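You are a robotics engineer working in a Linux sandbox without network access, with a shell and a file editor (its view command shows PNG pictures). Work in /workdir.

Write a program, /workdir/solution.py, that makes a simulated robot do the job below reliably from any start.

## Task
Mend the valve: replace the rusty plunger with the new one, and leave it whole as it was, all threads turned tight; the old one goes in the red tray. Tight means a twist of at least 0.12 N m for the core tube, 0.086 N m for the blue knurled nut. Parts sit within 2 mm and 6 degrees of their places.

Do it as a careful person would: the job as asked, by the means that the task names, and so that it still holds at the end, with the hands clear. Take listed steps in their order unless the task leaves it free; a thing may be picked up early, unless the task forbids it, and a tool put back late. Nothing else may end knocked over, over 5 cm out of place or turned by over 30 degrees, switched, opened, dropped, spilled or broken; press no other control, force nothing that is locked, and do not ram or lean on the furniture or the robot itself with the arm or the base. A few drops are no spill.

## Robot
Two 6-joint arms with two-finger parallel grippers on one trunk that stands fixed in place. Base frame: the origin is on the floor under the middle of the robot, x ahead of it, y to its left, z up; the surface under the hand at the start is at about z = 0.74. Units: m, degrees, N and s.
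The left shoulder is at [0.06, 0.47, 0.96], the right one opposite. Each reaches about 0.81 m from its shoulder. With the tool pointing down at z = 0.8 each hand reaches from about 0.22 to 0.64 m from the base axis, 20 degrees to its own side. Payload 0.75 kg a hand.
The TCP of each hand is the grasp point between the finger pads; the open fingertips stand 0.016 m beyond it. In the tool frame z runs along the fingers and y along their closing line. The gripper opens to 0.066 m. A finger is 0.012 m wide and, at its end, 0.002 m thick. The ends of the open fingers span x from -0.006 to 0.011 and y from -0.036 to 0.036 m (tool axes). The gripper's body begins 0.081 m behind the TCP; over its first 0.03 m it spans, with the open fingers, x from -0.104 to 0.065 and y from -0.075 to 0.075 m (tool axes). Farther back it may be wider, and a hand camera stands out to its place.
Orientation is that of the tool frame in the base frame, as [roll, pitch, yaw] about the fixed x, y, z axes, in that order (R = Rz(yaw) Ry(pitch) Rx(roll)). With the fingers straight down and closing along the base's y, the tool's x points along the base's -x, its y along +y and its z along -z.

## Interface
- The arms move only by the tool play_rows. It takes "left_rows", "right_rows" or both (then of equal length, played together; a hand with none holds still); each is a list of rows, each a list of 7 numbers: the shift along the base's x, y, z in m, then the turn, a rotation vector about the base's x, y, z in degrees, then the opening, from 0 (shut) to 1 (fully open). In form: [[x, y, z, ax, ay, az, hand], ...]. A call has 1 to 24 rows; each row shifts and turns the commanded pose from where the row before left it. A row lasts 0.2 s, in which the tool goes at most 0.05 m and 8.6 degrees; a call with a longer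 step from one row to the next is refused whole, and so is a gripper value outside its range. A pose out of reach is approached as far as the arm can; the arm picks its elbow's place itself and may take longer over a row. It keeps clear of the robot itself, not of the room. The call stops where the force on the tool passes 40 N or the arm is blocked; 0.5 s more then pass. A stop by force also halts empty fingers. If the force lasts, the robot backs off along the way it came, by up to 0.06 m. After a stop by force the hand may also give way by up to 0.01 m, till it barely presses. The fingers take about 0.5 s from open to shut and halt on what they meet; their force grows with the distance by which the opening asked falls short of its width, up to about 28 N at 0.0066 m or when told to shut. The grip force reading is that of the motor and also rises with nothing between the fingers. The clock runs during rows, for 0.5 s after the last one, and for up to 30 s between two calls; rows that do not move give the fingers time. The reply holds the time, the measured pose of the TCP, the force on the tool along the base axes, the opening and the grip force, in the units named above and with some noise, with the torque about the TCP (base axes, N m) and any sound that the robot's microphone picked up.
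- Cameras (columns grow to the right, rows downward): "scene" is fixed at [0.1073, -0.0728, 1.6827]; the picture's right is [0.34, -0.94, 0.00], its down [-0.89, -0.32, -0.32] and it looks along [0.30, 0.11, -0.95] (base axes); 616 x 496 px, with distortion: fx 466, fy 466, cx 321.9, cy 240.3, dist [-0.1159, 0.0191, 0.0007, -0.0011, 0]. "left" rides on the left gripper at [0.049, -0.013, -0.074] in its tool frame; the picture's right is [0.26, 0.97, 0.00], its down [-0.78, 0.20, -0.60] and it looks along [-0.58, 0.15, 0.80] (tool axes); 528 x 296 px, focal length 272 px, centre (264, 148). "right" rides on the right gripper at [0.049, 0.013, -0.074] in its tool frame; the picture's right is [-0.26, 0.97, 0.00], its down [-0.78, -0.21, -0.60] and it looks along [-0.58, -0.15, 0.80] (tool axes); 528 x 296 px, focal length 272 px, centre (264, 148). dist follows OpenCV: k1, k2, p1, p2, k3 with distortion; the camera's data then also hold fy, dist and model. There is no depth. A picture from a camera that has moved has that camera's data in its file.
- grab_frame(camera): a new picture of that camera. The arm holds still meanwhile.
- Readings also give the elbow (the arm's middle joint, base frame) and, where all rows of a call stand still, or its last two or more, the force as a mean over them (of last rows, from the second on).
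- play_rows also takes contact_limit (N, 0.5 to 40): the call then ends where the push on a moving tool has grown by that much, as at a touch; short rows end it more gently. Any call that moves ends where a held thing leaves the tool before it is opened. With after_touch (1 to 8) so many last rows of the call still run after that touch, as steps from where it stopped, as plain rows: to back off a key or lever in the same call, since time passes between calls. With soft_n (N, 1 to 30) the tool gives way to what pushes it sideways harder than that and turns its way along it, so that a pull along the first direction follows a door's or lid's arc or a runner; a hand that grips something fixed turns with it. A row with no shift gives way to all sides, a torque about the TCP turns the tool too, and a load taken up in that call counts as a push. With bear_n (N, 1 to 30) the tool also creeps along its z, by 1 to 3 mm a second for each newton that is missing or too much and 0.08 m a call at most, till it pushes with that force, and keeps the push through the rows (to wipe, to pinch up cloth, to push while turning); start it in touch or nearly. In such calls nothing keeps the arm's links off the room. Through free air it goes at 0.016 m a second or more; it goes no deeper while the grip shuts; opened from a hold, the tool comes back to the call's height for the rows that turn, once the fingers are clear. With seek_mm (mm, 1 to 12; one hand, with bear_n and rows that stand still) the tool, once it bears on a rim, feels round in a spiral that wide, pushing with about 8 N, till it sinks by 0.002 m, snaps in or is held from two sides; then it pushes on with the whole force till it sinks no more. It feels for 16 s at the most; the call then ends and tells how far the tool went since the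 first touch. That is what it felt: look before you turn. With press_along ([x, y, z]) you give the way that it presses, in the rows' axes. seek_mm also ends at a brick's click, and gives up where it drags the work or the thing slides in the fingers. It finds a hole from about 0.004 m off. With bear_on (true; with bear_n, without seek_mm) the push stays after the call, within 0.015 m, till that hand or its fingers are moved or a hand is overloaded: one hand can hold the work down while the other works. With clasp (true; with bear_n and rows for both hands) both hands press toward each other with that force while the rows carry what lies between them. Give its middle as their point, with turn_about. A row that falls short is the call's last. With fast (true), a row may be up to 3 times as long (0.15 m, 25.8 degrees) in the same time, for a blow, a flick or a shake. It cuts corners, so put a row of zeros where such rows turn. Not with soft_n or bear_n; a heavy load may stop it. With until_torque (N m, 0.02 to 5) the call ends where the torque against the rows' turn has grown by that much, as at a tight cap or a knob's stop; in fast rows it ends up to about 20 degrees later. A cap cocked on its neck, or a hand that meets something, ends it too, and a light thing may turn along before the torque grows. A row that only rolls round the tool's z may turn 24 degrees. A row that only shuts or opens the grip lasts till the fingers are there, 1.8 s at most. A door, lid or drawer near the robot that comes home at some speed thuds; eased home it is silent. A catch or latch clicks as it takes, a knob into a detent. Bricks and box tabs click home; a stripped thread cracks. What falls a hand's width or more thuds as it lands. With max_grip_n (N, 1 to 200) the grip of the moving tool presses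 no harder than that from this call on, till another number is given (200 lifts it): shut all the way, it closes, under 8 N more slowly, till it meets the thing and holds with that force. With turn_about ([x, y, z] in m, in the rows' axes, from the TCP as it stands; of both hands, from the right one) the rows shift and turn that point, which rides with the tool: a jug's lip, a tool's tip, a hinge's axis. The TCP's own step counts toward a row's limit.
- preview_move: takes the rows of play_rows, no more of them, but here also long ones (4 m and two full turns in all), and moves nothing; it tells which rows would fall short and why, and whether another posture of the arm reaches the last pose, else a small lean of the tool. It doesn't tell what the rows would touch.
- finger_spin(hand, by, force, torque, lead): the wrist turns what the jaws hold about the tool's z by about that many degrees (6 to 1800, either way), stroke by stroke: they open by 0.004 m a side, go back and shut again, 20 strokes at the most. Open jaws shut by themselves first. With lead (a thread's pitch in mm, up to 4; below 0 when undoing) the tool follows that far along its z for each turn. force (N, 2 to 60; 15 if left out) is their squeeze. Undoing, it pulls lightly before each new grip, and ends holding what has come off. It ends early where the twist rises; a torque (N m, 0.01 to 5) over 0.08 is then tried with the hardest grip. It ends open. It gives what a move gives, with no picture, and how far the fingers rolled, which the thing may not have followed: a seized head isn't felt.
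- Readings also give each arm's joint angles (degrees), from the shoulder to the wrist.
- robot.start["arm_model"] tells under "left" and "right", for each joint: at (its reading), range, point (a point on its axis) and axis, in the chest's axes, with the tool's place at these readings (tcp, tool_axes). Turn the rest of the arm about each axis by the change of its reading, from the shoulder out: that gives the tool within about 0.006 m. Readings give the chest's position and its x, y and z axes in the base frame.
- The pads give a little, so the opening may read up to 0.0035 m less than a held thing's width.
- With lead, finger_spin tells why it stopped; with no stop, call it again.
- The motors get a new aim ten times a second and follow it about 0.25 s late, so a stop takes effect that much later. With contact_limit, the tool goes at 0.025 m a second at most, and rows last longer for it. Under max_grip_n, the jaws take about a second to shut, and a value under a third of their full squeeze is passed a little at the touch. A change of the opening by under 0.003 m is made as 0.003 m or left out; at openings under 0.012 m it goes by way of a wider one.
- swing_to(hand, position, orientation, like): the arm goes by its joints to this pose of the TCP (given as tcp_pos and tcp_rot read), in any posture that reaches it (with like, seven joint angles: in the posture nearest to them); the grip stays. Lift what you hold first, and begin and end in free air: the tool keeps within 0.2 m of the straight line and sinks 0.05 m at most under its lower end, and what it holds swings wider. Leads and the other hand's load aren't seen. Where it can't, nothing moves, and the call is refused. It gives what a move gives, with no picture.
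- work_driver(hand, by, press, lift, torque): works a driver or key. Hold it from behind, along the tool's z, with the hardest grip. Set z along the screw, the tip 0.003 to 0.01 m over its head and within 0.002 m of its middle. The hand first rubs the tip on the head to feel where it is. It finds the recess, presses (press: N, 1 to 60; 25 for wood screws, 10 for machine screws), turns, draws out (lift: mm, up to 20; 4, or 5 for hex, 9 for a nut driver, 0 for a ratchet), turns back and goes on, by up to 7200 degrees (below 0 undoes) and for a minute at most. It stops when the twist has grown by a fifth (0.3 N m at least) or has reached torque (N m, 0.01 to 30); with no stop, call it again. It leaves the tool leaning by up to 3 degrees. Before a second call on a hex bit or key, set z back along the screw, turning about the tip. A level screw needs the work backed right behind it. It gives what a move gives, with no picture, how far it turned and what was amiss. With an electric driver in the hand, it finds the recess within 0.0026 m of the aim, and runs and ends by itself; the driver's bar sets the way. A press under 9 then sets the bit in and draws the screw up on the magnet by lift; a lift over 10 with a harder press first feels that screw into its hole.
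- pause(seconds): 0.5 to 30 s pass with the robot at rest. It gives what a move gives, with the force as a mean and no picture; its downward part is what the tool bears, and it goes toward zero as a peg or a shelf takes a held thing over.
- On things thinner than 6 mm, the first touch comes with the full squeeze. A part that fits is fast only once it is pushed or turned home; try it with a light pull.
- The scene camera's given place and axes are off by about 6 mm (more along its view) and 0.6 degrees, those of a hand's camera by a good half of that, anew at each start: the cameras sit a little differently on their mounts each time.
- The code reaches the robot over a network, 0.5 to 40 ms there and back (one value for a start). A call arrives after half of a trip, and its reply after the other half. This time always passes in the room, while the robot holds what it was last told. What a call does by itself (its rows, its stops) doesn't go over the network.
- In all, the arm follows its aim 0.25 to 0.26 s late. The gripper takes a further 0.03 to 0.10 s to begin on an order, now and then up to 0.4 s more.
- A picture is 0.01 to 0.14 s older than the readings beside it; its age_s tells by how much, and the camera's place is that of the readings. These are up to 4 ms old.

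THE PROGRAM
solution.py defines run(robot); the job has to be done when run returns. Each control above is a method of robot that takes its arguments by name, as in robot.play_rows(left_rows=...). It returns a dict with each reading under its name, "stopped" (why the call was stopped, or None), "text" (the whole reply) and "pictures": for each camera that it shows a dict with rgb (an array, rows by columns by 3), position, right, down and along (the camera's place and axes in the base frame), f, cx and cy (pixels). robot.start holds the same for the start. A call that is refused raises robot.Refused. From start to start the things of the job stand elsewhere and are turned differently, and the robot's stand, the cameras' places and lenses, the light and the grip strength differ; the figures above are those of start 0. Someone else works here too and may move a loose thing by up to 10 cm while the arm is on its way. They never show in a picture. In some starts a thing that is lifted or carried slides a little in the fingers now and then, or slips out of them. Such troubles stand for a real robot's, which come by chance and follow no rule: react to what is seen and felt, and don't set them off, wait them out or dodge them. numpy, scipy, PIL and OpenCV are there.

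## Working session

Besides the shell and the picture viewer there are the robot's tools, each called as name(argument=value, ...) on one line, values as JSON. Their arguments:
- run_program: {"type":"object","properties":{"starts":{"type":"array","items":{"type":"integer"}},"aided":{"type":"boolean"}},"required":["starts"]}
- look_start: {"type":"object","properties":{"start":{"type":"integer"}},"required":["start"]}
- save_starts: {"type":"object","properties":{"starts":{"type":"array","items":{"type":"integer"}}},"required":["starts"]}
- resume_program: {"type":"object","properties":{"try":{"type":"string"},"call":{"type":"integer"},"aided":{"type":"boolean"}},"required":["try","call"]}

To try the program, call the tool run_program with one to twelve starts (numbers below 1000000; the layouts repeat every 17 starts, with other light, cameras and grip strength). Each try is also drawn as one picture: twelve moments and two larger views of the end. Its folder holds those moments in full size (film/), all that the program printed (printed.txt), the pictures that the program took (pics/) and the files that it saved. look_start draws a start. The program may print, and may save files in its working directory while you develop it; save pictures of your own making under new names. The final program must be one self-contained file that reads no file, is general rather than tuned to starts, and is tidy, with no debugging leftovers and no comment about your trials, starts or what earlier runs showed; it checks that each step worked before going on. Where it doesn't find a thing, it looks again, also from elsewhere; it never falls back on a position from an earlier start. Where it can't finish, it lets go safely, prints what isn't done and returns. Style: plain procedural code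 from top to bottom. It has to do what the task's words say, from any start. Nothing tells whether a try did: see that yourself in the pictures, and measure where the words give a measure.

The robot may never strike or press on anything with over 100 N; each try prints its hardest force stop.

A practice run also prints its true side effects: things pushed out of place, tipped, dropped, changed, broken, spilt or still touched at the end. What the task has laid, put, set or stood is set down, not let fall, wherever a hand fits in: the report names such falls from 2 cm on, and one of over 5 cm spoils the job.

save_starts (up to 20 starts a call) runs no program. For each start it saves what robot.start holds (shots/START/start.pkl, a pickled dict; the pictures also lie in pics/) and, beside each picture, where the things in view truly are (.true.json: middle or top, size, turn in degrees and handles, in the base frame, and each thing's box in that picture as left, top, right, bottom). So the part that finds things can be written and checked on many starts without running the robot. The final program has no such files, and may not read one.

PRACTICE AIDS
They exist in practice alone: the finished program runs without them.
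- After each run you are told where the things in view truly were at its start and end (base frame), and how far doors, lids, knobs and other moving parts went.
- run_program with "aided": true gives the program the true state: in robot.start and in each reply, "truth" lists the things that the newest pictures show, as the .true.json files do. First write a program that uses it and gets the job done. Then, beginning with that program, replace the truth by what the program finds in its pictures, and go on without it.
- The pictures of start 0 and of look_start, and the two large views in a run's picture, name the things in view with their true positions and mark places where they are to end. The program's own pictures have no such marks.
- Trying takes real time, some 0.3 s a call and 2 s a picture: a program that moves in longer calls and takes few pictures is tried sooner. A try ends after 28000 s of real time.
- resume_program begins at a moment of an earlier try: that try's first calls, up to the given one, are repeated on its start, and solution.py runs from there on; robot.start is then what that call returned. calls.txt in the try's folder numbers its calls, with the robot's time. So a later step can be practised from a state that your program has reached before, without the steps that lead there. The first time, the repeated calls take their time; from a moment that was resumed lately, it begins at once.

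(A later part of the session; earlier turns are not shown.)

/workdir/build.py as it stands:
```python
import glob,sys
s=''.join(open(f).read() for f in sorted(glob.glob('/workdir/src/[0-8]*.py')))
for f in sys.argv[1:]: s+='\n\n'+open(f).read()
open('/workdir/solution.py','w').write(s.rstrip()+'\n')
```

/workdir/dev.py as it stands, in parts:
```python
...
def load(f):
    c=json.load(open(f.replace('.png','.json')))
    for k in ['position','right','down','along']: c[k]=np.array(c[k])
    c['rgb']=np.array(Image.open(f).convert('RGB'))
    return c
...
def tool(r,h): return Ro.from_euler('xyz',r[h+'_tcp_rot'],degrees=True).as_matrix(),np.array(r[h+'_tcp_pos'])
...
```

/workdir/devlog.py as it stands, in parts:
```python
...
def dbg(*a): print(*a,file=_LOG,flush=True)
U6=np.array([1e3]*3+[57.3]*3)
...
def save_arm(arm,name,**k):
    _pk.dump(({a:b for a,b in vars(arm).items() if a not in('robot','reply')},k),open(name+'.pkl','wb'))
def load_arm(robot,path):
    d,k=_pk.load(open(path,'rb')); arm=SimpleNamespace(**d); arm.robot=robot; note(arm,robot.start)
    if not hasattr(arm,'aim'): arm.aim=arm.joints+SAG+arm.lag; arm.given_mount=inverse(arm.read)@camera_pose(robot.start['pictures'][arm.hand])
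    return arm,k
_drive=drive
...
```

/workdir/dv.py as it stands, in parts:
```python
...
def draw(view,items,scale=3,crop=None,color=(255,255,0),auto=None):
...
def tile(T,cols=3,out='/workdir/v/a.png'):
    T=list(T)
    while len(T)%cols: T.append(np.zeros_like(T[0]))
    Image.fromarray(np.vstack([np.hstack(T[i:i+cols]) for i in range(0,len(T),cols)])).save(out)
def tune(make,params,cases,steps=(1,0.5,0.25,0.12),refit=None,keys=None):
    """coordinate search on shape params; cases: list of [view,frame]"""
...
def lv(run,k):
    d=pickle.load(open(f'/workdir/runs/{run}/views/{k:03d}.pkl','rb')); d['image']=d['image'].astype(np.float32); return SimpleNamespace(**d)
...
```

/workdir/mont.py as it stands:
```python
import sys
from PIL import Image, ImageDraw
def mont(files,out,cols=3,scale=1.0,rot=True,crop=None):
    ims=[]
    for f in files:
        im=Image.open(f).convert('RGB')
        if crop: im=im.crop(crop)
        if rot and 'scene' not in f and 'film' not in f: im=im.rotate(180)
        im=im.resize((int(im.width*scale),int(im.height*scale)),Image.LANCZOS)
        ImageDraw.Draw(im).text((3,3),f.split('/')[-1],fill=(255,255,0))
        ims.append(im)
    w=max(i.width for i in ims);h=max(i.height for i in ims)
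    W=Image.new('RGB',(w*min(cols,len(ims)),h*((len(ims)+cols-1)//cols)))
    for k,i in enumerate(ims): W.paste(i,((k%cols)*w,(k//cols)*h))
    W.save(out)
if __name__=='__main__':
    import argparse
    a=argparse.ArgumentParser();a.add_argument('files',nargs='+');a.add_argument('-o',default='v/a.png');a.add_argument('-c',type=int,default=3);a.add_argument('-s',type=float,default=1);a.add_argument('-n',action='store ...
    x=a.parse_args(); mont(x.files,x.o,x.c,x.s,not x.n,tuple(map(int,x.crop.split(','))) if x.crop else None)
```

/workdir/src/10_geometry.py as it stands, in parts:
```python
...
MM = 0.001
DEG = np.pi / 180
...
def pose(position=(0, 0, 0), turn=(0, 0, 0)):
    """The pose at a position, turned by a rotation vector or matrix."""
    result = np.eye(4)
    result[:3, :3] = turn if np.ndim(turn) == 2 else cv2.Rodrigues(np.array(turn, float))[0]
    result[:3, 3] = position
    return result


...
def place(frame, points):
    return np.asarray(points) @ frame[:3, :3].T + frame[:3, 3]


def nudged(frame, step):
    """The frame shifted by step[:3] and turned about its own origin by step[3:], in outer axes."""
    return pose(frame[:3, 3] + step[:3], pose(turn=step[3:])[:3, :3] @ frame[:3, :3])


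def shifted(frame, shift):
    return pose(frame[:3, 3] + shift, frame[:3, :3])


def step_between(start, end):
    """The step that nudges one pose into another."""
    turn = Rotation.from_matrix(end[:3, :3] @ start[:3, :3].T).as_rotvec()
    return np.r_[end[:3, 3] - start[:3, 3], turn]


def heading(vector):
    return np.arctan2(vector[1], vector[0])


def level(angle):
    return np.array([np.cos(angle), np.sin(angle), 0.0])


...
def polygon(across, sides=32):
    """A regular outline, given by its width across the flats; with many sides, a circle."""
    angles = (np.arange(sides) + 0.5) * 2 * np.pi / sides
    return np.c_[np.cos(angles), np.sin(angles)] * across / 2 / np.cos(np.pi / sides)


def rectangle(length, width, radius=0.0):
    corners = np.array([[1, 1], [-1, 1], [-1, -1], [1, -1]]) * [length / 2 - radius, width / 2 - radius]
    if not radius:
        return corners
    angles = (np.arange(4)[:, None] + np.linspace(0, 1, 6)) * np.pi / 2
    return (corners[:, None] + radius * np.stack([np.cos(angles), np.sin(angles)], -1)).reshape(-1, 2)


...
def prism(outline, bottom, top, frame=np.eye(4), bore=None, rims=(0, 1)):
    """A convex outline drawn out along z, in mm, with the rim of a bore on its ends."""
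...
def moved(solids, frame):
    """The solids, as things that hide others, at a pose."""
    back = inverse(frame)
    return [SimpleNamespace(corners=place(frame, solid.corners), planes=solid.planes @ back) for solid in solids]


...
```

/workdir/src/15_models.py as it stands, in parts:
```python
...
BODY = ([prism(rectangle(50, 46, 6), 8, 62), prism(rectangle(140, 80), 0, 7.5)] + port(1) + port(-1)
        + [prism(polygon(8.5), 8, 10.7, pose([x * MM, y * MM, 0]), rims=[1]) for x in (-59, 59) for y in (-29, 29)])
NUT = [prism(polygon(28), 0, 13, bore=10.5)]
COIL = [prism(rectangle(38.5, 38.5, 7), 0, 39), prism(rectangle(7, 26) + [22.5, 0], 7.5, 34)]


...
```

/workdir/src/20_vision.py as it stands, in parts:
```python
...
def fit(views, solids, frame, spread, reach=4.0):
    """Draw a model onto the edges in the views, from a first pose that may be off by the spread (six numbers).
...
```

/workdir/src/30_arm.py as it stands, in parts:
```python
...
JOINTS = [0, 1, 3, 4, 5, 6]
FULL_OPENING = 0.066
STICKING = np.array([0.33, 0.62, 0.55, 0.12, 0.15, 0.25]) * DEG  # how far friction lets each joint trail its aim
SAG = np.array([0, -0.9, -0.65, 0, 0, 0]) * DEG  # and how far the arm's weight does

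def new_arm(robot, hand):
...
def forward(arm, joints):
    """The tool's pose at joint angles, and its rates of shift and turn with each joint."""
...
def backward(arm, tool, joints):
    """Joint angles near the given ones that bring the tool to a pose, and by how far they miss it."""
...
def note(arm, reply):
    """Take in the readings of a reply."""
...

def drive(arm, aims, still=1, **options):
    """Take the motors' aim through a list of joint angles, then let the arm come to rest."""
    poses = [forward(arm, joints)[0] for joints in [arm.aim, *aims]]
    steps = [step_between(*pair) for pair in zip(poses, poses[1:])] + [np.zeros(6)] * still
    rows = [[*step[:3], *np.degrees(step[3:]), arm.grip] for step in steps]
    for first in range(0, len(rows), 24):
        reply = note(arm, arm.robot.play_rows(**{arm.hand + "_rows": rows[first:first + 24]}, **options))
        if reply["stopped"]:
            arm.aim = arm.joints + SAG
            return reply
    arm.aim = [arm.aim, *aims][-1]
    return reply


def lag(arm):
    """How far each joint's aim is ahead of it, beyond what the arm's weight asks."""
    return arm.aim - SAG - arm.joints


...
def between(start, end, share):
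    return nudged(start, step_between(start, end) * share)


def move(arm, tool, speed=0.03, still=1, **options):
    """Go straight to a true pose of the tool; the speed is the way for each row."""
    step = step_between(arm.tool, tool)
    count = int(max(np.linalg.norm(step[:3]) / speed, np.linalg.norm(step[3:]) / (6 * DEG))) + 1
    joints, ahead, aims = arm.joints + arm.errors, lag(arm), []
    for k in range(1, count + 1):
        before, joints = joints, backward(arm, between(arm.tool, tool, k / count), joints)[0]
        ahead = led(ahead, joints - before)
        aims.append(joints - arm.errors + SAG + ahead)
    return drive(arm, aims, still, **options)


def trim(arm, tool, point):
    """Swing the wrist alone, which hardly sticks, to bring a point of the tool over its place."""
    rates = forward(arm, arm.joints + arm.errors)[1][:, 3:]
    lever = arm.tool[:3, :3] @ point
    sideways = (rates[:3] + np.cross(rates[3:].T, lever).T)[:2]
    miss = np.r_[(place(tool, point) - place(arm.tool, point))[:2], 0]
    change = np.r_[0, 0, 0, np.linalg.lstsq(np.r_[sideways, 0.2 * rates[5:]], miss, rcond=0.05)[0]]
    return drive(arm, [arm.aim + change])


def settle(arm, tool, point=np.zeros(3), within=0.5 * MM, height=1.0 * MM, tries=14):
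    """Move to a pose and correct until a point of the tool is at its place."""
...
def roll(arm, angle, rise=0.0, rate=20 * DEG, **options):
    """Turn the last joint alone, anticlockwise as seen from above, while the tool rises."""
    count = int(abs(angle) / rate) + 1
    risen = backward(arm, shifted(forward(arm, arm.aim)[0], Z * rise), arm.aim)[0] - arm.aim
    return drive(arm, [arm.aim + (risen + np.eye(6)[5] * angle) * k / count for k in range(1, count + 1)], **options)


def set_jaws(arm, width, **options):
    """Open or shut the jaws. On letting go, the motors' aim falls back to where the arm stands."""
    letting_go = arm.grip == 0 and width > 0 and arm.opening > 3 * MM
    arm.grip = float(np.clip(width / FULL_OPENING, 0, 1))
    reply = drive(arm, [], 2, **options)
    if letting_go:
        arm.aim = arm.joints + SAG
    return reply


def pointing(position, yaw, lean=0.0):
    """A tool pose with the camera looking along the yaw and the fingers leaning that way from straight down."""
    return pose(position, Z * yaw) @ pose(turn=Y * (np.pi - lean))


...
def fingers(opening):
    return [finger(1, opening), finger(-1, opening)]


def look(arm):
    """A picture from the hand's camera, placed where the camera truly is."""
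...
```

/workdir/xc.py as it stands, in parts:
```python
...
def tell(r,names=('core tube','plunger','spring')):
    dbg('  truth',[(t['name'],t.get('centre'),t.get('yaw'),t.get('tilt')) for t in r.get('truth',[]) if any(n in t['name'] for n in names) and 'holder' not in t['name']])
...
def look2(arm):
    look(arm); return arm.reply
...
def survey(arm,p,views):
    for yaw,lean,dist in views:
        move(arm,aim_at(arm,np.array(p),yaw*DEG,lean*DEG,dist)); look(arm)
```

run_program(starts=[1], aided=true)

```text
start 1: the program ran to its end; ended at 141 s after 106 calls; force stops 0; side effects: none; picture: runs/017_start1/film.png
truly, at the start (base frame, m): new plunger middle [0.475, 0.166, 0.763], turned -125.0 degrees; black coil middle [0.375, 0.151, 0.834], turned -90.0 degrees; core tube middle [0.375, 0.155, 0.83], turned -90.0 degrees; blue knurled nut middle [0.375, 0.155, 0.86], turned -90.0 degrees; reject tray top [0.449, 0.016, 0.744], turned -129.0 degrees; plunger holder middle [0.345, -0.035, 0.75], turned -90.0 degrees; red tray middle [0.449, 0.016, 0.752], turned -129.0 degrees; red lead middle [0.283, -0.311, 0.745]; blue lead middle [0.313, -0.323, 0.746]
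truly, at the end (base frame, m): black coil middle [0.375, 0.151, 0.834], turned -90.0 degrees; core tube middle [0.375, 0.155, 0.83], turned -90.0 degrees; blue knurled nut middle [0.375, 0.155, 0.86], turned -90.0 degrees; reject tray top [0.449, 0.016, 0.744], turned -129.0 degrees; red tray middle [0.449, 0.016, 0.752], turned -129.0 degrees; plunger holder middle [0.345, -0.035, 0.75], turned -90.0 degrees; blue lead middle [0.313, -0.323, 0.746]; red lead middle [0.283, -0.311, 0.745]; blue plug middle [0.336, -0.373, 0.747], turned -90.0 degrees; red plug middle [0.336, -0.419, 0.747], turned -90.0 degrees; valve leaflet middle [0.673, 0.138, 0.873], turned -94.0 degrees
```

```bash
cd /workdir; cat runs/017_start1/dev.txt
```

```text
   drive 2.8 [ 302.5 -300.6 1042.4] lag [ 0.05 -0.52  0.92  0.15 -0.14  0.21] F [2.7, 2.9, 1.7] Tz -0.07 op 0.066 0.0   
joint 3 0.1:0.1 0.2:0.1 0.3:0.1 0.4:-0.6 0.5:-0.8 0.6:-0.9 0.7:-2.3 0.8:-3.0 0.7:-3.0 0.6:-2.1 0.5:-2.1 0.4:-1.1 0.3:-0.9 0.2:0.0 0.1:0.2 0.0:0.4 -0.1:0.4 -0.2:1.5 -0.3:1.4 -0.4:1.1 -0.3:1.4 -0.2:1.4 -0.1:1.3 -0.0:0.4 0.1:0.1 0.2:-0.5
joint 4 0.1:-4.0 0.2:-3.9 0.3:-3.6 0.4:-3.5 0.5:-4.7 0.6:-4.7 0.7:-5.5 0.8:-4.9 0.7:-4.8 0.6:-4.8 0.5:-4.8 0.4:-4.8 0.3:-4.8 0.2:-3.7 0.1:-3.7 0.0:-3.7 -0.1:-3.7 -0.2:-2.8 -0.3:-1.2 -0.4:-1.2 -0.3:-1.3 -0.2:-2.1 -0.1:-2.3 -0.0:-3.0 0.1:-3.0 0.2:-4.3
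joint 3 0.1:0.3(0.01,0.4) 0.2:0.3(0.02,-0.4) 0.3:0.3(-0.01,-1.1) 0.4:-1.7(0.06,-0.6) 0.5:-1.6(0.06,0.2) 0.6:-1.6(0.05,-1.2) 0.7:-1.6(0.03,-0.4) 0.8:-1.6(0.01,-0.4) 0.7:-1.6(0.04,-0.1) 0.6:-1.6(0.06,-0.4) 0.5:-1.6(0.04,-0.8) 0.4:-1.6(0.02,-0.1) 0.3:-1.5(0.01,-0.4) 0.2:-1.5(0.04,-0.5) 0.1:0.0(-0.04,0.2) 0.0:0.0(-0.06,0.6) -0.1:0.0(-0.07,-0.2) -0.2:0.0(-0.02,-0.4) -0.3:0.1(-0.01,-0.0) -0.4:2.3(-0.06,0.7) -0.3:2.3(-0.03,0.4) -0.2:2.3(-0.04,0.3) -0.1:0.7(0.02,-0.3) -0.0:0.8(0.06,-0.2) 0.1:0.8(0.04,-0.8) 0.2:0.8(0.01,0.1)
joint 4 0.1:-4.2(0.01,0.5) 0.2:-4.2(-0.06,0.8) 0.3:-5.6(-0.04,-2.6) 0.4:-5.5(-0.05,-2.8) 0.5:-5.4(-0.07,-2.1) 0.6:-5.4(-0.03,1.2) 0.7:-5.5(0.06,1.8) 0.8:-5.6(0.07,2.2) 0.7:-5.7(0.06,2.8) 0.6:-5.7(0.00,1.8) 0.5:-5.7(0.06,-0.3) 0.4:-5.7(0.05,1.3) 0.3:-5.7(-0.02,-0.1) 0.2:-5.7(-0.06,-0.3) 0.1:-5.7(-0.07,-2.8) 0.0:-4.5(-0.08,-1.5) -0.1:-4.5(-0.05,-0.8) -0.2:-4.5(-0.03,-0.7) -0.3:-4.4(-0.02,-2.5) -0.4:-2.6(-0.08,0.6) -0.3:-2.7(0.03,2.5) -0.2:-2.8(-0.01,2.2) -0.1:-3.0(0.01,2.4) -0.0:-3.0(-0.06,2.2) 0.1:-6.2(-0.04,-4.0) 0.2:-5.8(0.07,-0.3)
```

```bash
cd /workdir; cat > x5.py <<'E'
def run(robot):
    other=new_arm(robot,'right'); move(other,pointing([0.3,-0.3,1.04],0))
    arm=new_arm(robot,'left')
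    C=pointing([.375,.155,.97],-45*DEG)
    note(arm,robot.swing_to(hand='left',position=C[:3,3].tolist(),orientation=Rotation.from_matrix(C[:3,:3]).as_euler('xyz',degrees=True).tolist()))
    A0=arm.aim=backward(arm,C,arm.joints)[0]; R=pose(turn=Z*45*DEG)[:3,:3]; E=np.eye(6)
    robot.pause(seconds=30)
    def e(): return R@(arm.read[:3,3]-C[:3,3])*1e3
    for pat in ([],[3],[3,-3,3],[8],[1.5,0,1.5,0,1.5],[2,4,6,4,2],[8,16,8]):
        D=[]
        for k in range(24):
            a=np.array([np.sin(k*.52),np.cos(k*.52)])*.35; A=A0+(E[3]*a[0]+E[4]*a[1])*DEG
            _drive(arm,[A+E[5]*p*DEG for p in pat]+[A],1); D.append([*a,1,*e()[:2]])
        D=np.array(D); c=np.linalg.lstsq(D[:,:3],D[:,3:],rcond=None)[0]
        dbg(pat,'coef',c.T.ravel(),'res',(D[:,3:]-D[:,:3]@c).std(0))
        dbg('    ',D[:12,3].round(1),D[:12,4].round(1))
E
python3 build.py devlog.py xc.py x5.py
```

```text
(no output)
```

run_program(starts=[1])

```text
start 1: the program ran to its end; ended at 275 s after 171 calls; force stops 0; side effects: none; picture: runs/018_start1/film.png
truly, at the start (base frame, m): new plunger middle [0.475, 0.166, 0.763], turned -125.0 degrees; black coil middle [0.375, 0.151, 0.834], turned -90.0 degrees; core tube middle [0.375, 0.155, 0.83], turned -90.0 degrees; blue knurled nut middle [0.375, 0.155, 0.86], turned -90.0 degrees; reject tray top [0.449, 0.016, 0.744], turned -129.0 degrees; plunger holder middle [0.345, -0.035, 0.75], turned -90.0 degrees; red tray middle [0.449, 0.016, 0.752], turned -129.0 degrees; red lead middle [0.283, -0.311, 0.745]; blue lead middle [0.313, -0.323, 0.746]
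truly, at the end (base frame, m): black coil middle [0.375, 0.151, 0.834], turned -90.0 degrees; core tube middle [0.375, 0.155, 0.83], turned -90.0 degrees; blue knurled nut middle [0.375, 0.155, 0.86], turned -90.0 degrees; reject tray top [0.449, 0.016, 0.744], turned -129.0 degrees; red tray middle [0.449, 0.016, 0.752], turned -129.0 degrees; plunger holder middle [0.345, -0.035, 0.75], turned -90.0 degrees; blue lead middle [0.313, -0.323, 0.746]; red lead middle [0.283, -0.311, 0.745]; blue plug middle [0.336, -0.373, 0.747], turned -90.0 degrees; red plug middle [0.336, -0.419, 0.747], turned -90.0 degrees; valve leaflet middle [0.673, 0.138, 0.873], turned -94.0 degrees
```

```bash
cd /workdir; cat runs/018_start1/dev.txt
```

```text
   drive 2.8 [ 302.5 -300.6 1042.4] lag [ 0.05 -0.52  0.92  0.15 -0.14  0.21] F [2.7, 2.9, 1.7] Tz -0.07 op 0.066 0.0   
[] coef [-0.32 -2.13 -2.13 -1.42  1.39  0.04] res [0.41 0.35]
     [-2.8 -2.6 -2.6 -2.9 -1.3 -1.3 -1.4 -2.3 -2.3 -2.1 -2.5 -2.5] [ 0.4 -0.2 -0.2 -0.2 -1.1 -1.1 -1.1  0.   0.   0.   1.1  1.1]
[3] coef [-0.23 -3.91 -2.97 -3.58  0.89 -0.07] res [0.45 0.39]
     [-4.  -4.1 -3.7 -3.7 -2.6 -2.5 -1.4 -1.3 -1.6 -2.1 -3.9 -3.9] [ 0.4  0.3 -1.7 -1.7 -0.8 -0.8  0.   0.   1.   1.2  0.6  0.6]
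[3, -3, 3] coef [-1.03 -3.19 -2.89 -3.45  0.97  0.07] res [0.38 0.3 ]
     [-4.2 -4.1 -3.3 -3.4 -2.6 -2.  -1.9 -1.8 -1.8 -2.9 -3.5 -3.5] [-0.2 -0.1 -0.8 -0.8 -1.3 -0.8 -0.8  0.6  0.6  1.8  0.9  1. ]
[8] coef [-0.77 -3.71 -3.3  -3.46  0.99  0.36] res [0.39 0.25]
     [-4.7 -4.5 -4.  -3.1 -3.3 -2.1 -2.1 -1.7 -2.7 -2.7 -3.2 -4.2] [ 0.2 -0.1 -0.4 -1.1 -1.1 -0.3 -0.3  0.6  1.4  1.4  1.6  1. ]
[1.5, 0, 1.5, 0, 1.5] coef [-0.07 -3.29 -3.68 -3.72  0.74  0.92] res [0.49 0.45]
     [-4.5 -4.7 -3.7 -3.8 -2.5 -2.6 -2.6 -2.4 -2.5 -3.9 -4.  -5.4] [ 0.8  0.8  0.1 -0.4 -0.6 -0.5 -0.4  2.1  2.1  2.8  2.8  1.8]
[2, 4, 6, 4, 2] coef [-0.05 -4.54 -3.73 -3.18  0.82  1.23] res [0.43 0.31]
     [-5.3 -6.  -3.8 -3.8 -2.5 -2.5 -1.6 -2.6 -2.5 -3.6 -4.4 -4.7] [ 1.2  0.4  0.4  0.4 -0.  -0.   0.8  1.8  1.8  2.8  2.4  2.4]
[8, 16, 8] coef [ 0.87 -3.77 -3.9  -3.51  0.92  1.41] res [0.49 0.26]
     [-4.9 -4.9 -3.7 -3.7 -2.8 -2.8 -1.8 -2.1 -3.1 -3.2 -5.  -5.8] [2.1 0.9 0.6 0.6 0.2 0.3 0.8 1.6 2.5 2.6 3.  2.1]
```

```bash
cd /workdir; python3 - <<'E'
s=open('src/30_arm.py').read()
s=s.replace('''def move(arm, tool, speed=0.03, still=1, **options):''','''def nudge(arm, aim):
    """Make a small change of aim. The robot ignores such a change unless it comes with a larger one: a twist."""
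    return drive(arm, [aim + np.eye(6)[5] * 6 * DEG * np.sign(-aim[5] or 1), aim])


def in_reach(arm, tool, reach=0.597):
    """The pose, leaned outward about the TCP just so far that the wrist is within reach of the shoulder."""
    outward = level(heading(tool[:3, 3] - arm.points[1]))
    for lean in np.arange(0, 50, 0.5) * DEG:
        leaned = nudged(tool, np.r_[0, 0, 0, np.cross(outward, Z) * lean])
        if np.linalg.norm(place(leaned, -Z * WRIST) - arm.points[1]) <= reach:
            break
    return leaned


def move(arm, tool, speed=0.03, still=1, **options):''')
s=s.replace('''between(arm.tool, tool, k / count), joints)[0]''','''in_reach(arm, between(arm.tool, tool, k / count), 0.604), joints)[0]''')
s=s.replace('''        aims.append(joints - arm.errors + SAG + ahead)
    return drive''','''        aims.append(joints - arm.errors + SAG + ahead)
    if np.linalg.norm(step[:3]) < 3 * MM and count == 1:
        return nudge(arm, aims[0])
    return drive''')
s=s.replace("    return drive(arm, [arm.aim + change])","    return nudge(arm, arm.aim + change)")
s=s.replace("FULL_OPENING = 0.066\n","FULL_OPENING = 0.066\nWRIST = 0.2  # from the TCP back to where the wrist's axes meet\n")
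s=s.replace('''    steps = [step_between(*pair) for pair in zip(poses, poses[1:])] + [np.zeros(6)] * still
''','''    steps = []
    for step in (step_between(*pair) for pair in zip(poses, poses[1:])):
        parts = int(max(np.linalg.norm(step[:3]) / 0.045, np.linalg.norm(step[3:]) / turn_limit)) + 1
        steps += [step / parts] * parts
    steps += [np.zeros(6)] * still
''').replace("def drive(arm, aims, still=1, **options):","def drive(arm, aims, still=1, turn_limit=8.5 * DEG, **options):")
s=s.replace("for k in range(1, count + 1)], **options)","for k in range(1, count + 1)],\n                 turn_limit=23 * DEG, **options)")
open('src/30_arm.py','w').write(s)
E
cat >> xc.py <<'E'
def grab(arm,p,yaw,width,x=.0036,**o):
    T=pointing(p,yaw)@pose([-x,0,0])
    move(arm,in_reach(arm,shifted(T,Z*0.05))); set_jaws(arm,width); settle(arm,shifted(T,Z*.03),within=.001,height=.003); look(arm)
    move(arm,shifted(T,Z*.004),speed=.01); settle(arm,T,within=.0005); look(arm)
    set_jaws(arm,0,**o); tell(look2(arm)); return T
def lower(arm,T,point,z0,z1,step=.001):
    """T: tool pose with point on axis; lower from height offset z0 to z1"""
    settle(arm,shifted(T,Z*(z0+.006)),point,within=.001,height=.002); move(arm,shifted(T,Z*z0),speed=.003); settle(arm,shifted(T,Z*z0),point,within=.0004,height=.0015); tell(look2(arm))
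    for k in range(int((z0-z1)/step)+6):
        if arm.tool[2,3]<T[2,3]+z1: break
        A=backward(arm,shifted(forward(arm,arm.aim)[0],-Z*step),arm.aim)[0]; nudge(arm,A)
        dbg('      miss',(place(arm.tool,point)-place(T,point))*1e3)
    tell(look2(arm))
E
cat > x4.py <<'E'
def run(robot):
    arm,k=load_arm(robot,'/workdir/runs/012_start1/a.pkl'); V=k['V']; P=V[:3,3]; arm.grip=0; arm.aim=arm.joints+SAG+np.array([.1,-.5,-.5,0,0,0])*DEG
    move(arm,in_reach(arm,pointing([.43,.04,.87],-45*DEG)))
    move(arm,pointing([.43,.04,.80],-45*DEG)); move(arm,pointing([.43,.04,.784],-45*DEG),speed=.002); set_jaws(arm,.03); tell(look2(arm))
    move(arm,pointing([.42,.05,.88],-45*DEG))
    set_jaws(arm,.066)
    survey(arm,P+[0,0,.06],[(-90,0,.14),(-45,-15,.13),(-45,0,.12)]); 
    move(arm,pointing(P+[0,0,.16],-45*DEG))
    survey(arm,[.475,.166,.77],[(-45,0,.2),(-0,0,.15),(-45,0,.13)]); 
    T=grab(arm,np.array([.475,.166,.74+.041]),-45*DEG,.035)
    move(arm,shifted(T,Z*.085)); tell(look2(arm))
    save_arm(arm,'a',V=V)
E
python3 build.py devlog.py xc.py x4.py
```

```text
(no output)
```

resume_program(try="015_start1", call=359, aided=true)

```text
start 1: the program ran to its end; ended at 481 s after 43 calls; force stops 0; side effects: new plunger is still touched; picture: runs/019_start1/film.png
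truly, at the start (base frame, m): new plunger middle [0.475, 0.166, 0.763], turned -125.0 degrees; black coil middle [0.375, 0.151, 0.834], turned -90.0 degrees; core tube middle [0.375, 0.155, 0.83], turned -90.0 degrees; blue knurled nut middle [0.375, 0.155, 0.86], turned -90.0 degrees; reject tray top [0.449, 0.016, 0.744], turned -129.0 degrees; plunger holder middle [0.345, -0.035, 0.75], turned -90.0 degrees; red tray middle [0.449, 0.016, 0.752], turned -129.0 degrees; red lead middle [0.283, -0.311, 0.745]; blue lead middle [0.313, -0.323, 0.746]
truly, at the end (base frame, m): new plunger middle [0.472, 0.17, 0.845], turned -126.0 degrees; plunger spring middle [0.279, 0.191, 0.748], turned 27.0 degrees; black coil middle [0.382, 0.318, 0.76], turned -90.0 degrees; core tube middle [0.461, 0.292, 0.774], turned -31.0 degrees; blue knurled nut middle [0.293, 0.268, 0.747], turned -150.0 degrees; rusty plunger middle [0.442, 0.032, 0.751], turned 52.0 degrees; reject tray top [0.446, 0.02, 0.744], turned -129.0 degrees; red tray middle [0.446, 0.02, 0.752], turned -129.0 degrees; valve leaflet middle [0.673, 0.138, 0.873], turned -94.0 degrees; plunger holder middle [0.345, -0.035, 0.75], turned -90.0 degrees; blue lead middle [0.313, -0.323, 0.746]; red lead middle [0.283, -0.311, 0.745]; blue plug middle [0.336, -0.373, 0.747], turned -90.0 degrees; red plug middle [0.336, -0.419, 0.747], turned -90.0 degrees
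```

```bash
cd /workdir; cat runs/019_start1/dev.txt | sed "s/('core tube[^)]*)//;s/('plunger spring[^)]*)//" | cut -c1-150 | awk 'NR<8 || NR>14'; tail -1 runs/019_start1/calls.txt;  python3 mont.py $(ls runs/019_start1/pics/*left.png | tail -n +2) -c 3 -s 1
```

```text
   drive 439.7 [429.12  40.09 873.24] lag [ 0.25  0.57  0.03  0.02 -0.7   0.16] F [-7.4, 7.9, -1.5] Tz -0.08 op 0.0127 30.2   
   drive 441.0 [430.17  38.34 806.11] lag [ 0.09  1.12  0.6  -0.22 -0.93 -0.09] F [1.5, -0.6, 7.1] Tz -0.03 op 0.0127 30.1   
   drive 444.1 [436.53  31.6  801.19] lag [-0.1   2.58  1.09 -0.31  0.18 -0.27] F [0.5, -1.9, 15.8] Tz 0.12 op 0.0127 29.6   
   drive 445.2 [431.21  38.51 781.97] lag [-0.07  0.75  0.93 -0.24 -0.54 -0.27] F [-0.4, 0.0, 5.4] Tz 0.01 op 0.0295 0.1   
  truth [('new plunger', [0.475, 0.166, 0.763], -125.0, 0), , , ('rusty plunger', [0.445, 0.027, 0.751], 52.0, 90)]
   drive 446.8 [416.55  55.6  864.86] lag [ 0.32 -1.28 -2.01  0.13  0.55  0.29] F [-0.2, -0.4, -3.2] Tz 0.0 op 0.0298 0.0   
   drive 447.9 [416.44  54.89 865.87] lag [ 0.26 -1.26 -1.86  0.14  0.47  0.24] F [-0.1, -0.5, -1.6] Tz -0.06 op 0.0657 0.0   
   drive 462.2 [474.01 168.23 822.87] lag [ 0.17 -0.78 -1.86  0.59  0.64  0.08] F [-1.3, 1.5, -2.6] Tz 0.04 op 0.0657 0.0   
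   drive 463.3 [474.1  168.13 823.18] lag [ 0.17 -0.71 -1.92  0.57  0.73  0.09] F [0.1, 0.1, -2.0] Tz -0.03 op 0.0347 0.1   
   drive 464.2 [479.21 162.38 807.73] lag [ 0.24  0.04 -1.67  0.64  0.4   0.39] F [-5.6, 5.1, 0.9] Tz -0.04 op 0.0347 0.0   
   drive 465.1 [478.52 162.79 807.91] lag [ 0.22 -0.99 -0.7   0.62  0.7   0.22] F [4.7, -2.4, -0.6] Tz -0.09 op 0.0347 0.0   
   drive 466.0 [471.43 166.57 804.03] lag [ 0.24 -1.28 -0.95  0.24  0.55  0.03] F [2.4, -2.5, -2.4] Tz 0.08 op 0.0347 0.0   
   drive 466.9 [474.51 165.63 807.26] lag [ 0.18 -1.32 -1.65  0.01  0.24  0.54] F [0.1, 0.4, -3.8] Tz -0.03 op 0.0347 0.1   
   drive 467.8 [479.21 162.68 812.7 ] lag [ 0.03 -1.38 -1.19  0.29  0.03  0.65] F [-0.4, 0.4, -2.7] Tz -0.08 op 0.0347 0.0   
   drive 469.0 [479.11 163.48 813.09] lag [ 0.05 -1.3  -1.26  0.52  0.45 -0.22] F [2.2, -1.8, -2.2] Tz 0.08 op 0.0347 0.2   
   drive 470.1 [477.92 162.4  813.79] lag [ 0.06 -1.28 -1.14  0.29  0.51 -0.13] F [1.1, -1.3, -1.1] Tz 0.1 op 0.0347 0.0   
   drive 471.2 [476.72 163.3  813.96] lag [ 0.04 -1.24 -1.18  0.16  0.37  0.21] F [0.3, -1.2, -1.9] Tz 0.08 op 0.0347 0.1   
   drive 472.5 [474.46 167.11 776.26] lag [ 0.06 -0.16 -0.1   0.3   0.14 -0.21] F [0.8, 0.2, 0.9] Tz 0.09 op 0.0347 0.1   
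   drive 473.4 [476.36 165.4  777.19] lag [ 0.02 -0.85 -0.66  0.62 -0.1  -0.05] F [-3.6, 2.1, 0.2] Tz 0.02 op 0.0347 0.1   
   drive 474.4 [477.56 163.   778.52] lag [-0.03 -1.18 -0.54  0.52  0.16  0.46] F [3.4, -2.5, -0.3] Tz -0.07 op 0.0347 0.1   
   drive 475.5 [475.86 164.51 777.11] lag [-0.04 -1.44 -0.52  0.15  0.42 -0.  ] F [3.8, -2.9, -3.0] Tz 0.04 op 0.0347 0.0   
   drive 476.4 [475.36 166.21 777.37] lag [-0.   -1.71 -0.79  0.2   0.16  0.08] F [1.1, -1.2, -3.3] Tz 0.06 op 0.0347 0.0   
   drive 477.3 [477.75 164.   781.02] lag [ 0.07 -1.56 -1.09  0.3   0.2   0.4 ] F [1.6, -2.1, -2.2] Tz -0.03 op 0.0347 0.1   
   drive 478.4 [478.04 163.5  781.53] lag [ 0.05 -1.55 -1.    0.45  0.16 -0.49] F [0.9, -1.1, -1.8] Tz 0.07 op 0.0347 0.1   
   drive 479.5 [478.34 163.29 782.92] lag [ 0.05 -1.53 -0.72  0.47 -0.23 -0.3 ] F [-1.1, 1.8, 0.2] Tz 0.06 op 0.0127 29.9   
  truth [('new plunger', [0.476, 0.167, 0.764], -125.0, 1), , , ('rusty plunger', [0.442, 0.032, 0.751], 52.0, 90)]
   drive 480.9 [474.2  166.62 863.16] lag [ 0.29 -1.2  -1.88  0.47  0.49  0.1 ] F [-0.4, -0.4, -4.1] Tz 0.08 op 0.0127 30.4   
  truth [('new plunger', [0.472, 0.17, 0.845], -126.0, 1), , , ('rusty plunger', [0.442, 0.032, 0.751], 52.0, 90)]
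402 480.9 s grab_frame
```

View /workdir/v/a.png

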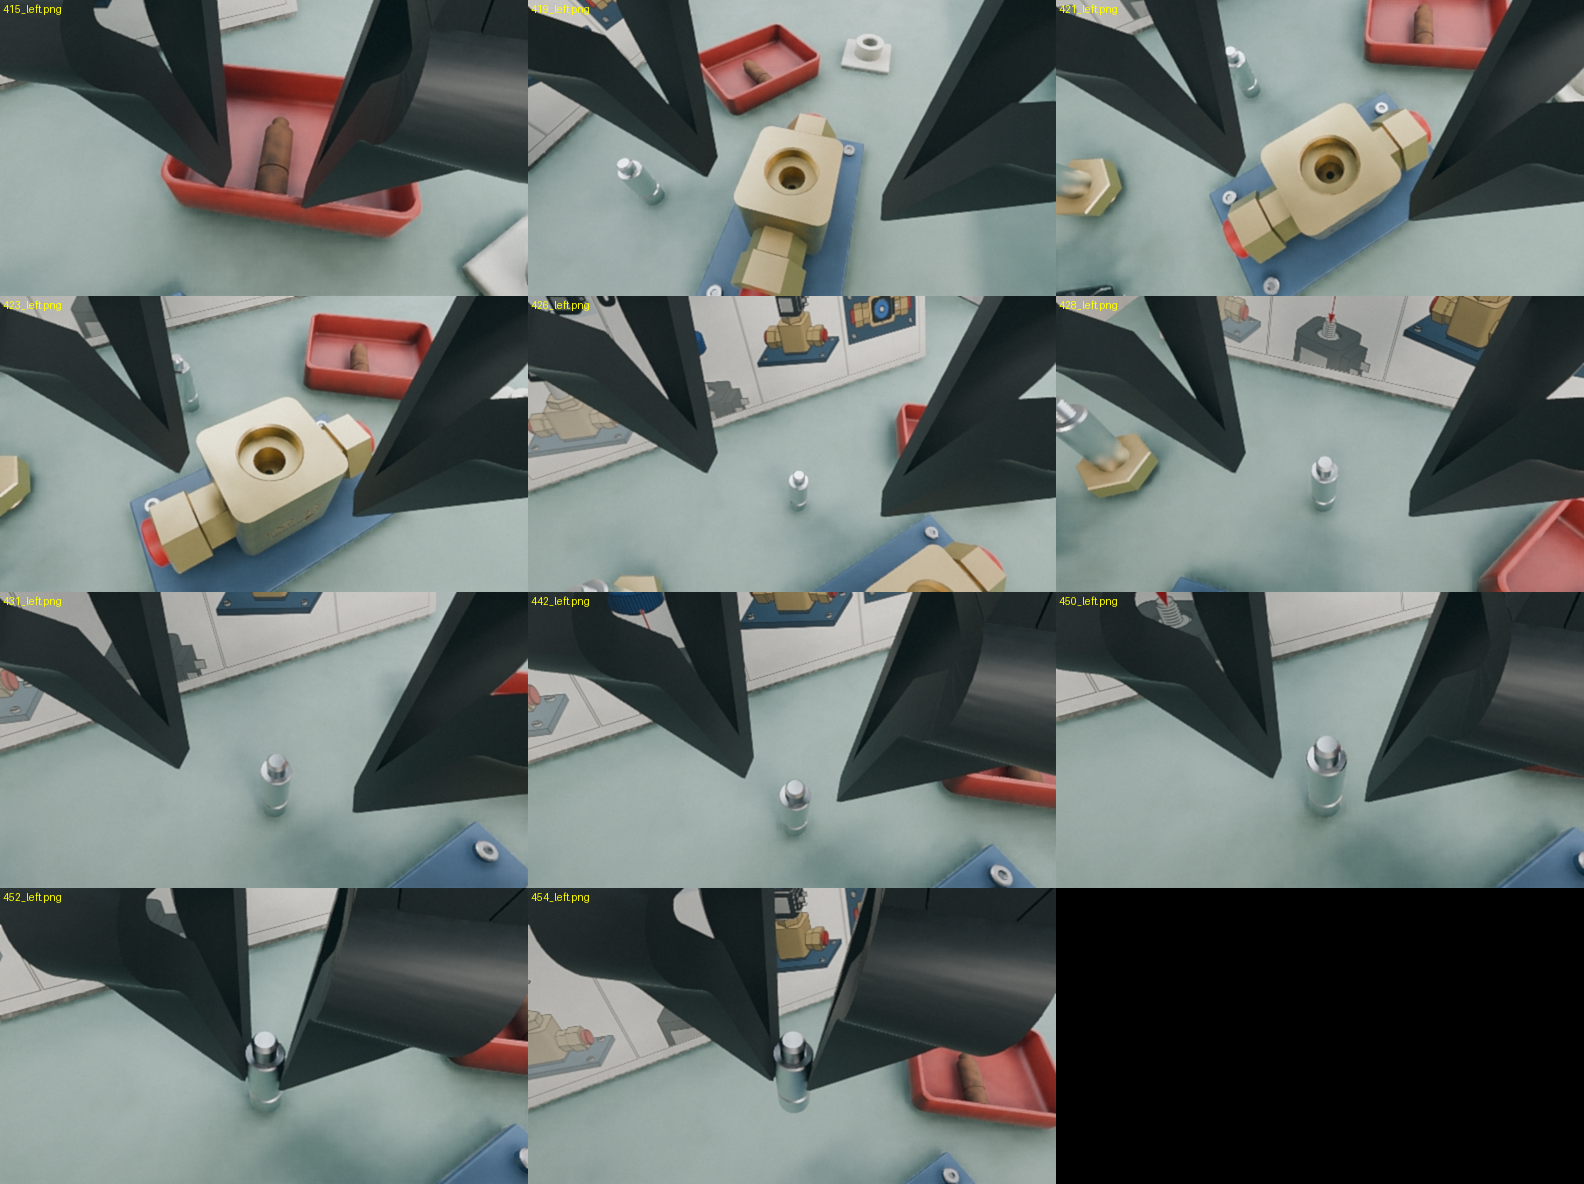

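```bash
cd /workdir; cat > t6.py <<'E'
from dv import *
V=pickle.load(open('runs/012_start1/a.pkl','rb'))[1]['V']
def onvalve(run,ks):
    out=[]
    for k in ks:
        v=lv(run,k); f=fit([v],BODY,V,[.002]*3+[.01]*3,3); out.append([v,f.pose])
    return out
def mk_open(cb,cz,bore): return [prism(rectangle(50,46,6),8,62,bore=cb),prism(polygon(bore),cz-.01,cz,rims=[1])]
c=onvalve('019_start1',[1,2,3])
def ring(d,z): return [prism(polygon(d),z-.01,z,rims=[1])]
print('counterbore',tune(lambda d,z:ring(d,z),dict(d=28,z=62),c))
print('bore',tune(lambda d,z:ring(d,z),dict(d=15,z=56),c))
T=[draw(v,[(ring(28,62)+ring(15,56),f)],5,auto=(400,400)) for v,f in c]
c=onvalve('010_start1',[13,14,15,16])
def mk_tube(af,h0,h1,d,h2,sd,h3): return [prism(polygon(af,6)@np.eye(2),h0,h1),prism(polygon(d),h1,h2),prism(polygon(sd),h2,h3,rims=[1])]
for rot in (0,30):
  cc=[[v,f@pose(turn=Z*rot*DEG)] for v,f in c]
  p=tune(mk_tube,dict(af=36,h0=62,h1=74,d=17.6,h2=113,sd=10,h3=123),cc); print(rot,p)
  if rot==0: T+=[draw(v,[(mk_tube(**p),f)],3,auto=(400,400)) for v,f in cc[:3]]
c=onvalve('012_start1',[8,9,10,11,12])
def mk_sp(d,h1,od,idd,h2): return [prism(polygon(d),60,h1,rims=[1]),prism(polygon(od),h1,h2,bore=idd,rims=[1])]
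p=tune(mk_sp,dict(d=14,h1=80,od=12,idd=9.5,h2=96),c); print(p); T+=[draw(v,[(mk_sp(**p),f)],4,auto=(400,400)) for v,f in c[2:]]
c=onvalve('015_start1',[7,8])
def mk_pl(d,h1,sd,h2): return [prism(polygon(d),60,h1,rims=[1]),prism(polygon(sd),h1,h2,rims=[1])]
p=tune(mk_pl,dict(d=14,h1=80,sd=8,h2=88),c); print(p); T+=[draw(v,[(mk_pl(**p),f)],4,auto=(400,400)) for v,f in c]
c=onvalve('010_start1',[2,3,4]); print('coil bore',tune(lambda d:ring(d,113),dict(d=19.5),c))
v=lv('019_start1',8); T.append(cv2.resize(v.image.astype(np.uint8)[60:160,210:310],(400,400),interpolation=cv2.INTER_CUBIC)[::-1,::-1])
tile(T,4)
E
python3 t6.py
```

```text
counterbore {'d': 28.13, 'z': 61.88}
bore {'d': 14, 'z': 54}
0 {'af': 36, 'h0': 63.37, 'h1': 74, 'd': 17.6, 'h2': 111.62, 'sd': 9.75, 'h3': 122.88}
30 {'af': 37.75, 'h0': 61, 'h1': 74, 'd': 17.35, 'h2': 113.5, 'sd': 9.5, 'h3': 123}
{'d': 13.87, 'h1': 81, 'od': 12.12, 'idd': 11.88, 'h2': 96.38}
{'d': 13.75, 'h1': 80.5, 'sd': 8.62, 'h2': 86.87}
coil bore {'d': 19.0}
```

View /workdir/v/a.png

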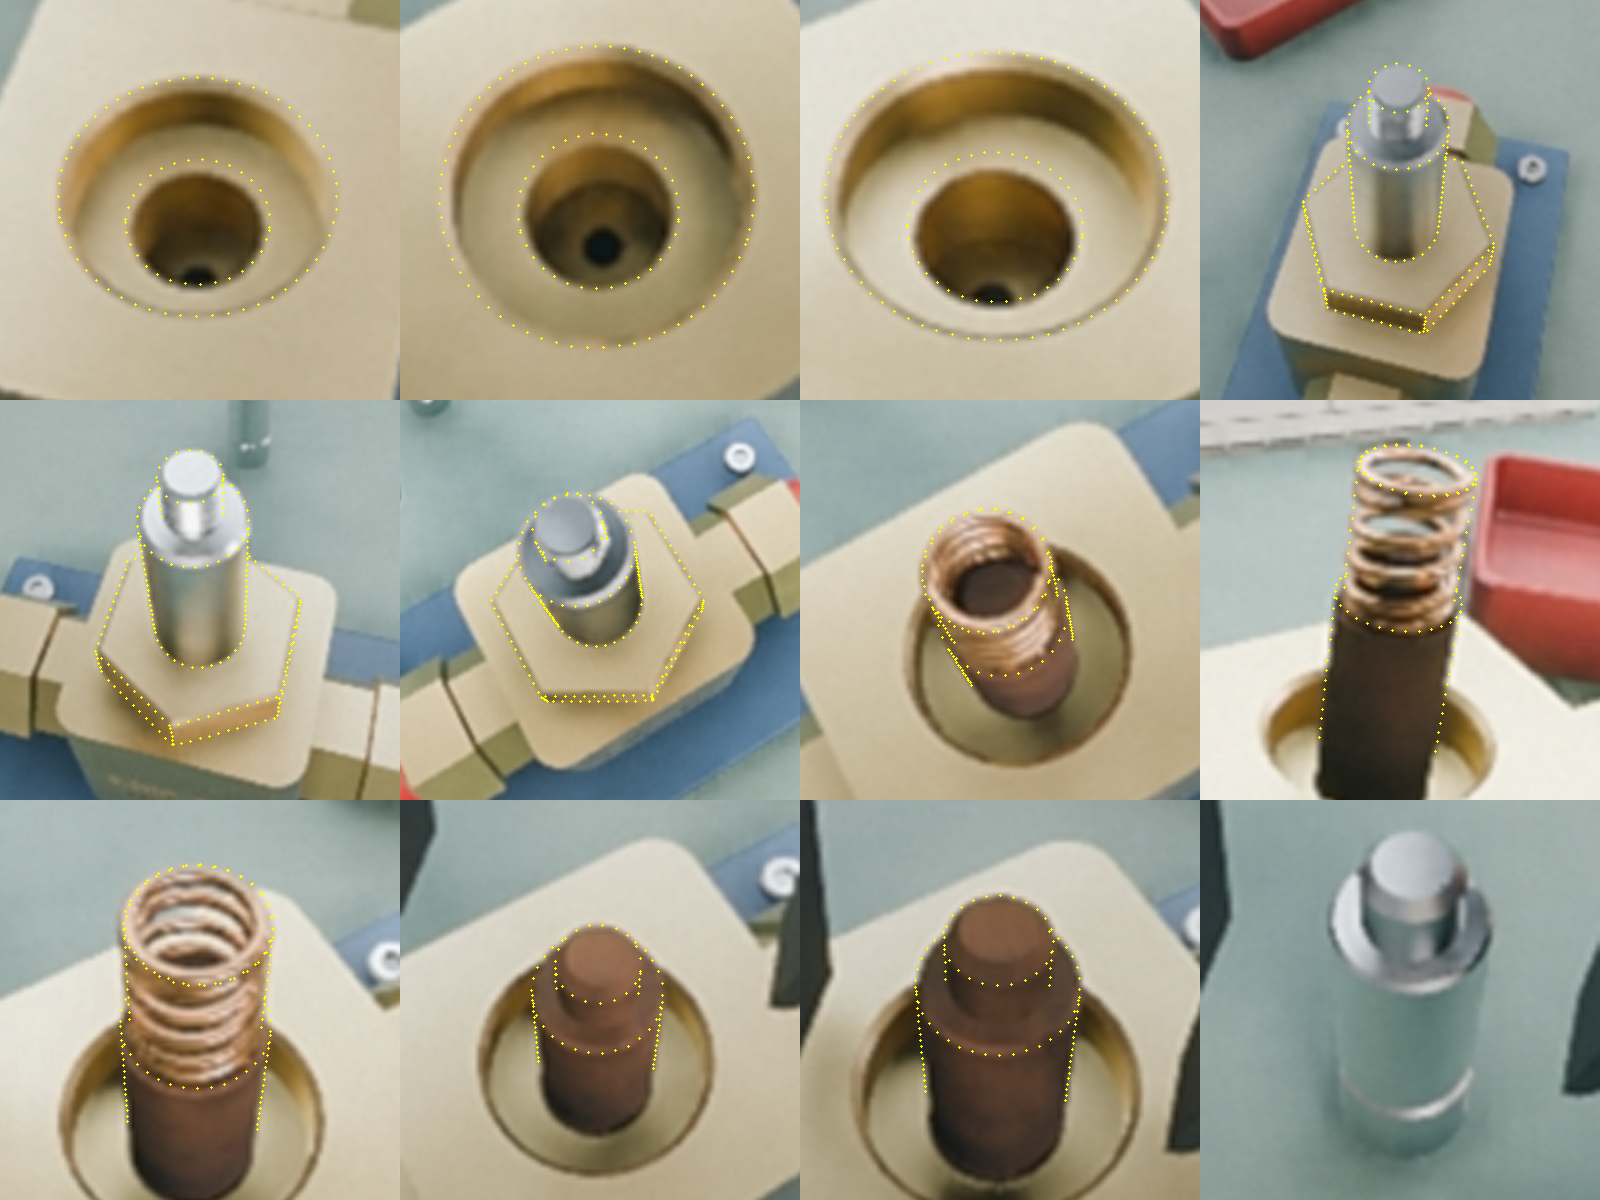

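```bash
cd /workdir; python3 - <<'E'
s=open('src/15_models.py').read()
s=s.replace('''COIL = [prism(rectangle(38.5, 38.5, 7), 0, 39), prism(rectangle(7, 26) + [22.5, 0], 7.5, 34)]
''','''COIL = [prism(rectangle(38.5, 38.5, 7), 0, 39, bore=19), prism(rectangle(7, 26) + [22.5, 0], 7.5, 34)]
TUBE = [prism(polygon(17.6), 18, 56), prism(polygon(9.8), 56, 66.7, rims=[1]), prism(polygon(36, 6), 7, 18)]
SPRING = [prism(polygon(12.1), 0, 16, bore=9.2)]
PLUNGER = [prism(polygon(13.9), 0, 37.8), prism(polygon(8.5), 38, 45.2, rims=[1])]
''')
open('src/15_models.py','w').write(s)
s=open('src/30_arm.py').read()
s=s.replace('''    if np.linalg.norm(step[:3]) < 3 * MM and count == 1:
        return nudge(arm, aims[0])
    return drive(arm, aims, still, **options)''','''    small = np.linalg.norm(step[:3]) < 3 * MM and count == 1
    reply = nudge(arm, aims[0]) if small else drive(arm, aims, still, **options)
    arm.aim = arm.joints + SAG + np.clip(lag(arm), -STICKING, STICKING)
    return reply''')
s=s.replace('''    """Open or shut the jaws. On letting go, the motors' aim falls back to where the arm stands."""
    letting_go = arm.grip == 0 and width > 0 and arm.opening > 3 * MM
    arm.grip = float(np.clip(width / FULL_OPENING, 0, 1))
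    reply = drive(arm, [], 2, **options)
    if letting_go:
        arm.aim = arm.joints + SAG
    return reply''','''    arm.grip = float(np.clip(width / FULL_OPENING, 0, 1))
    return drive(arm, [], 2, **options)


def let_go(arm, width):
    """Take the strain off the arm, so that it stays where it is, and open the jaws."""
    nudge(arm, arm.joints + SAG)
    set_jaws(arm, width)
    arm.aim = arm.joints + SAG + 0.5 * lag(arm)''')
open('src/30_arm.py','w').write(s)
E
cat >> xc.py <<'E'
def inhand(arm,model,guess,spread=(.0015,.0003,.0005,.003,.02,.003)):
    v=look(arm); v.camera=arm.mount; v.blockers=moved(fingers(arm.opening),pose())
    f=fit([v],model,guess,list(spread),4); dbg('inhand',f.score,f.count,f.pose[:3,3]*1e3,f.pose[:3,2]); return f.pose
def refind(arm,V,model=BODY):
    v=look(arm); f=fit([v],model,V,[.001,.001,.0003,.002,.002,.002],3); dbg('valve',f.score,f.count,step_between(V,f.pose)*U6); return f.pose
def upright(arm,H,p,yaw):
    """tool pose that holds the part (pose H in the tool) upright at p"""
    T=pointing([0,0,0],yaw); a=T[:3,:3]@H[:3,2]; T=nudged(T,np.r_[0,0,0,np.cross(a,Z)]); return shifted(T,p-place(T,H[:3,3]))
def sink(arm,T,point,z1,step=.001,n=20):
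    out=[]
    for k in range(n):
        if arm.tool[2,3]<T[2,3]+z1: break
        A=backward(arm,shifted(forward(arm,arm.aim)[0],-Z*step),arm.aim)[0]; r=_drive(arm,[A+np.eye(6)[5]*6*DEG,A])
        m=(place(arm.tool,point)-place(T,point))*1e3; out.append(f"({m[0]:.1f},{m[1]:.1f},{m[2]:.1f}|{r['left_contact_force'][2]:.0f})")
        if r['left_contact_force'][2]>9: break
    dbg('sink',' '.join(out))
E
cat > x4.py <<'E'
def run(robot):
    arm,k=load_arm(robot,'/workdir/runs/019_start1/a.pkl'); V=k['V']; P=V[:3,3]
    H=inhand(arm,PLUNGER,pose([.0036,0,.0415],X*np.pi))
    move(arm,upright(arm,H,P+[0,0,.085],-45*DEG)); settle(arm,upright(arm,H,P+[0,0,.068],-45*DEG),H[:3,3],within=.001,height=.002); V=refind(arm,V); P=V[:3,3]
    for off in ([0,0],[.001,0],[-.001,0],[0,.001],[0,-.001],[.002,0],[-.002,0],[0,.002],[0,-.002],[0,0]):
        o=pose(turn=Z*-45*DEG)[:3,:3]@[*off,0]
        T=upright(arm,H,P+o+[0,0,.055],-45*DEG); pt=H[:3,3]
        settle(arm,shifted(T,Z*.01),pt,within=.0015,height=.002); move(arm,shifted(T,Z*.003),speed=.003); settle(arm,shifted(T,Z*.0025),pt,within=.0004,height=.0015)
        dbg('TRIAL',off,(place(arm.tool,pt)-place(T,pt))*1e3); sink(arm,T,pt,-.008)
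        dbg('TRIAL',[(t['centre'],t['tilt']) for t in arm.reply['truth'] if t['name']=='new plunger'])
        if off==[0,0] and k.get('second'): break
        k['second']=1
        move(arm,shifted(arm.tool,Z*.02),speed=.004); H=inhand(arm,PLUNGER,H)
    save_arm(arm,'a',V=V,H=H)
E
python3 build.py devlog.py xc.py x4.py
```

```text
(no output)
```

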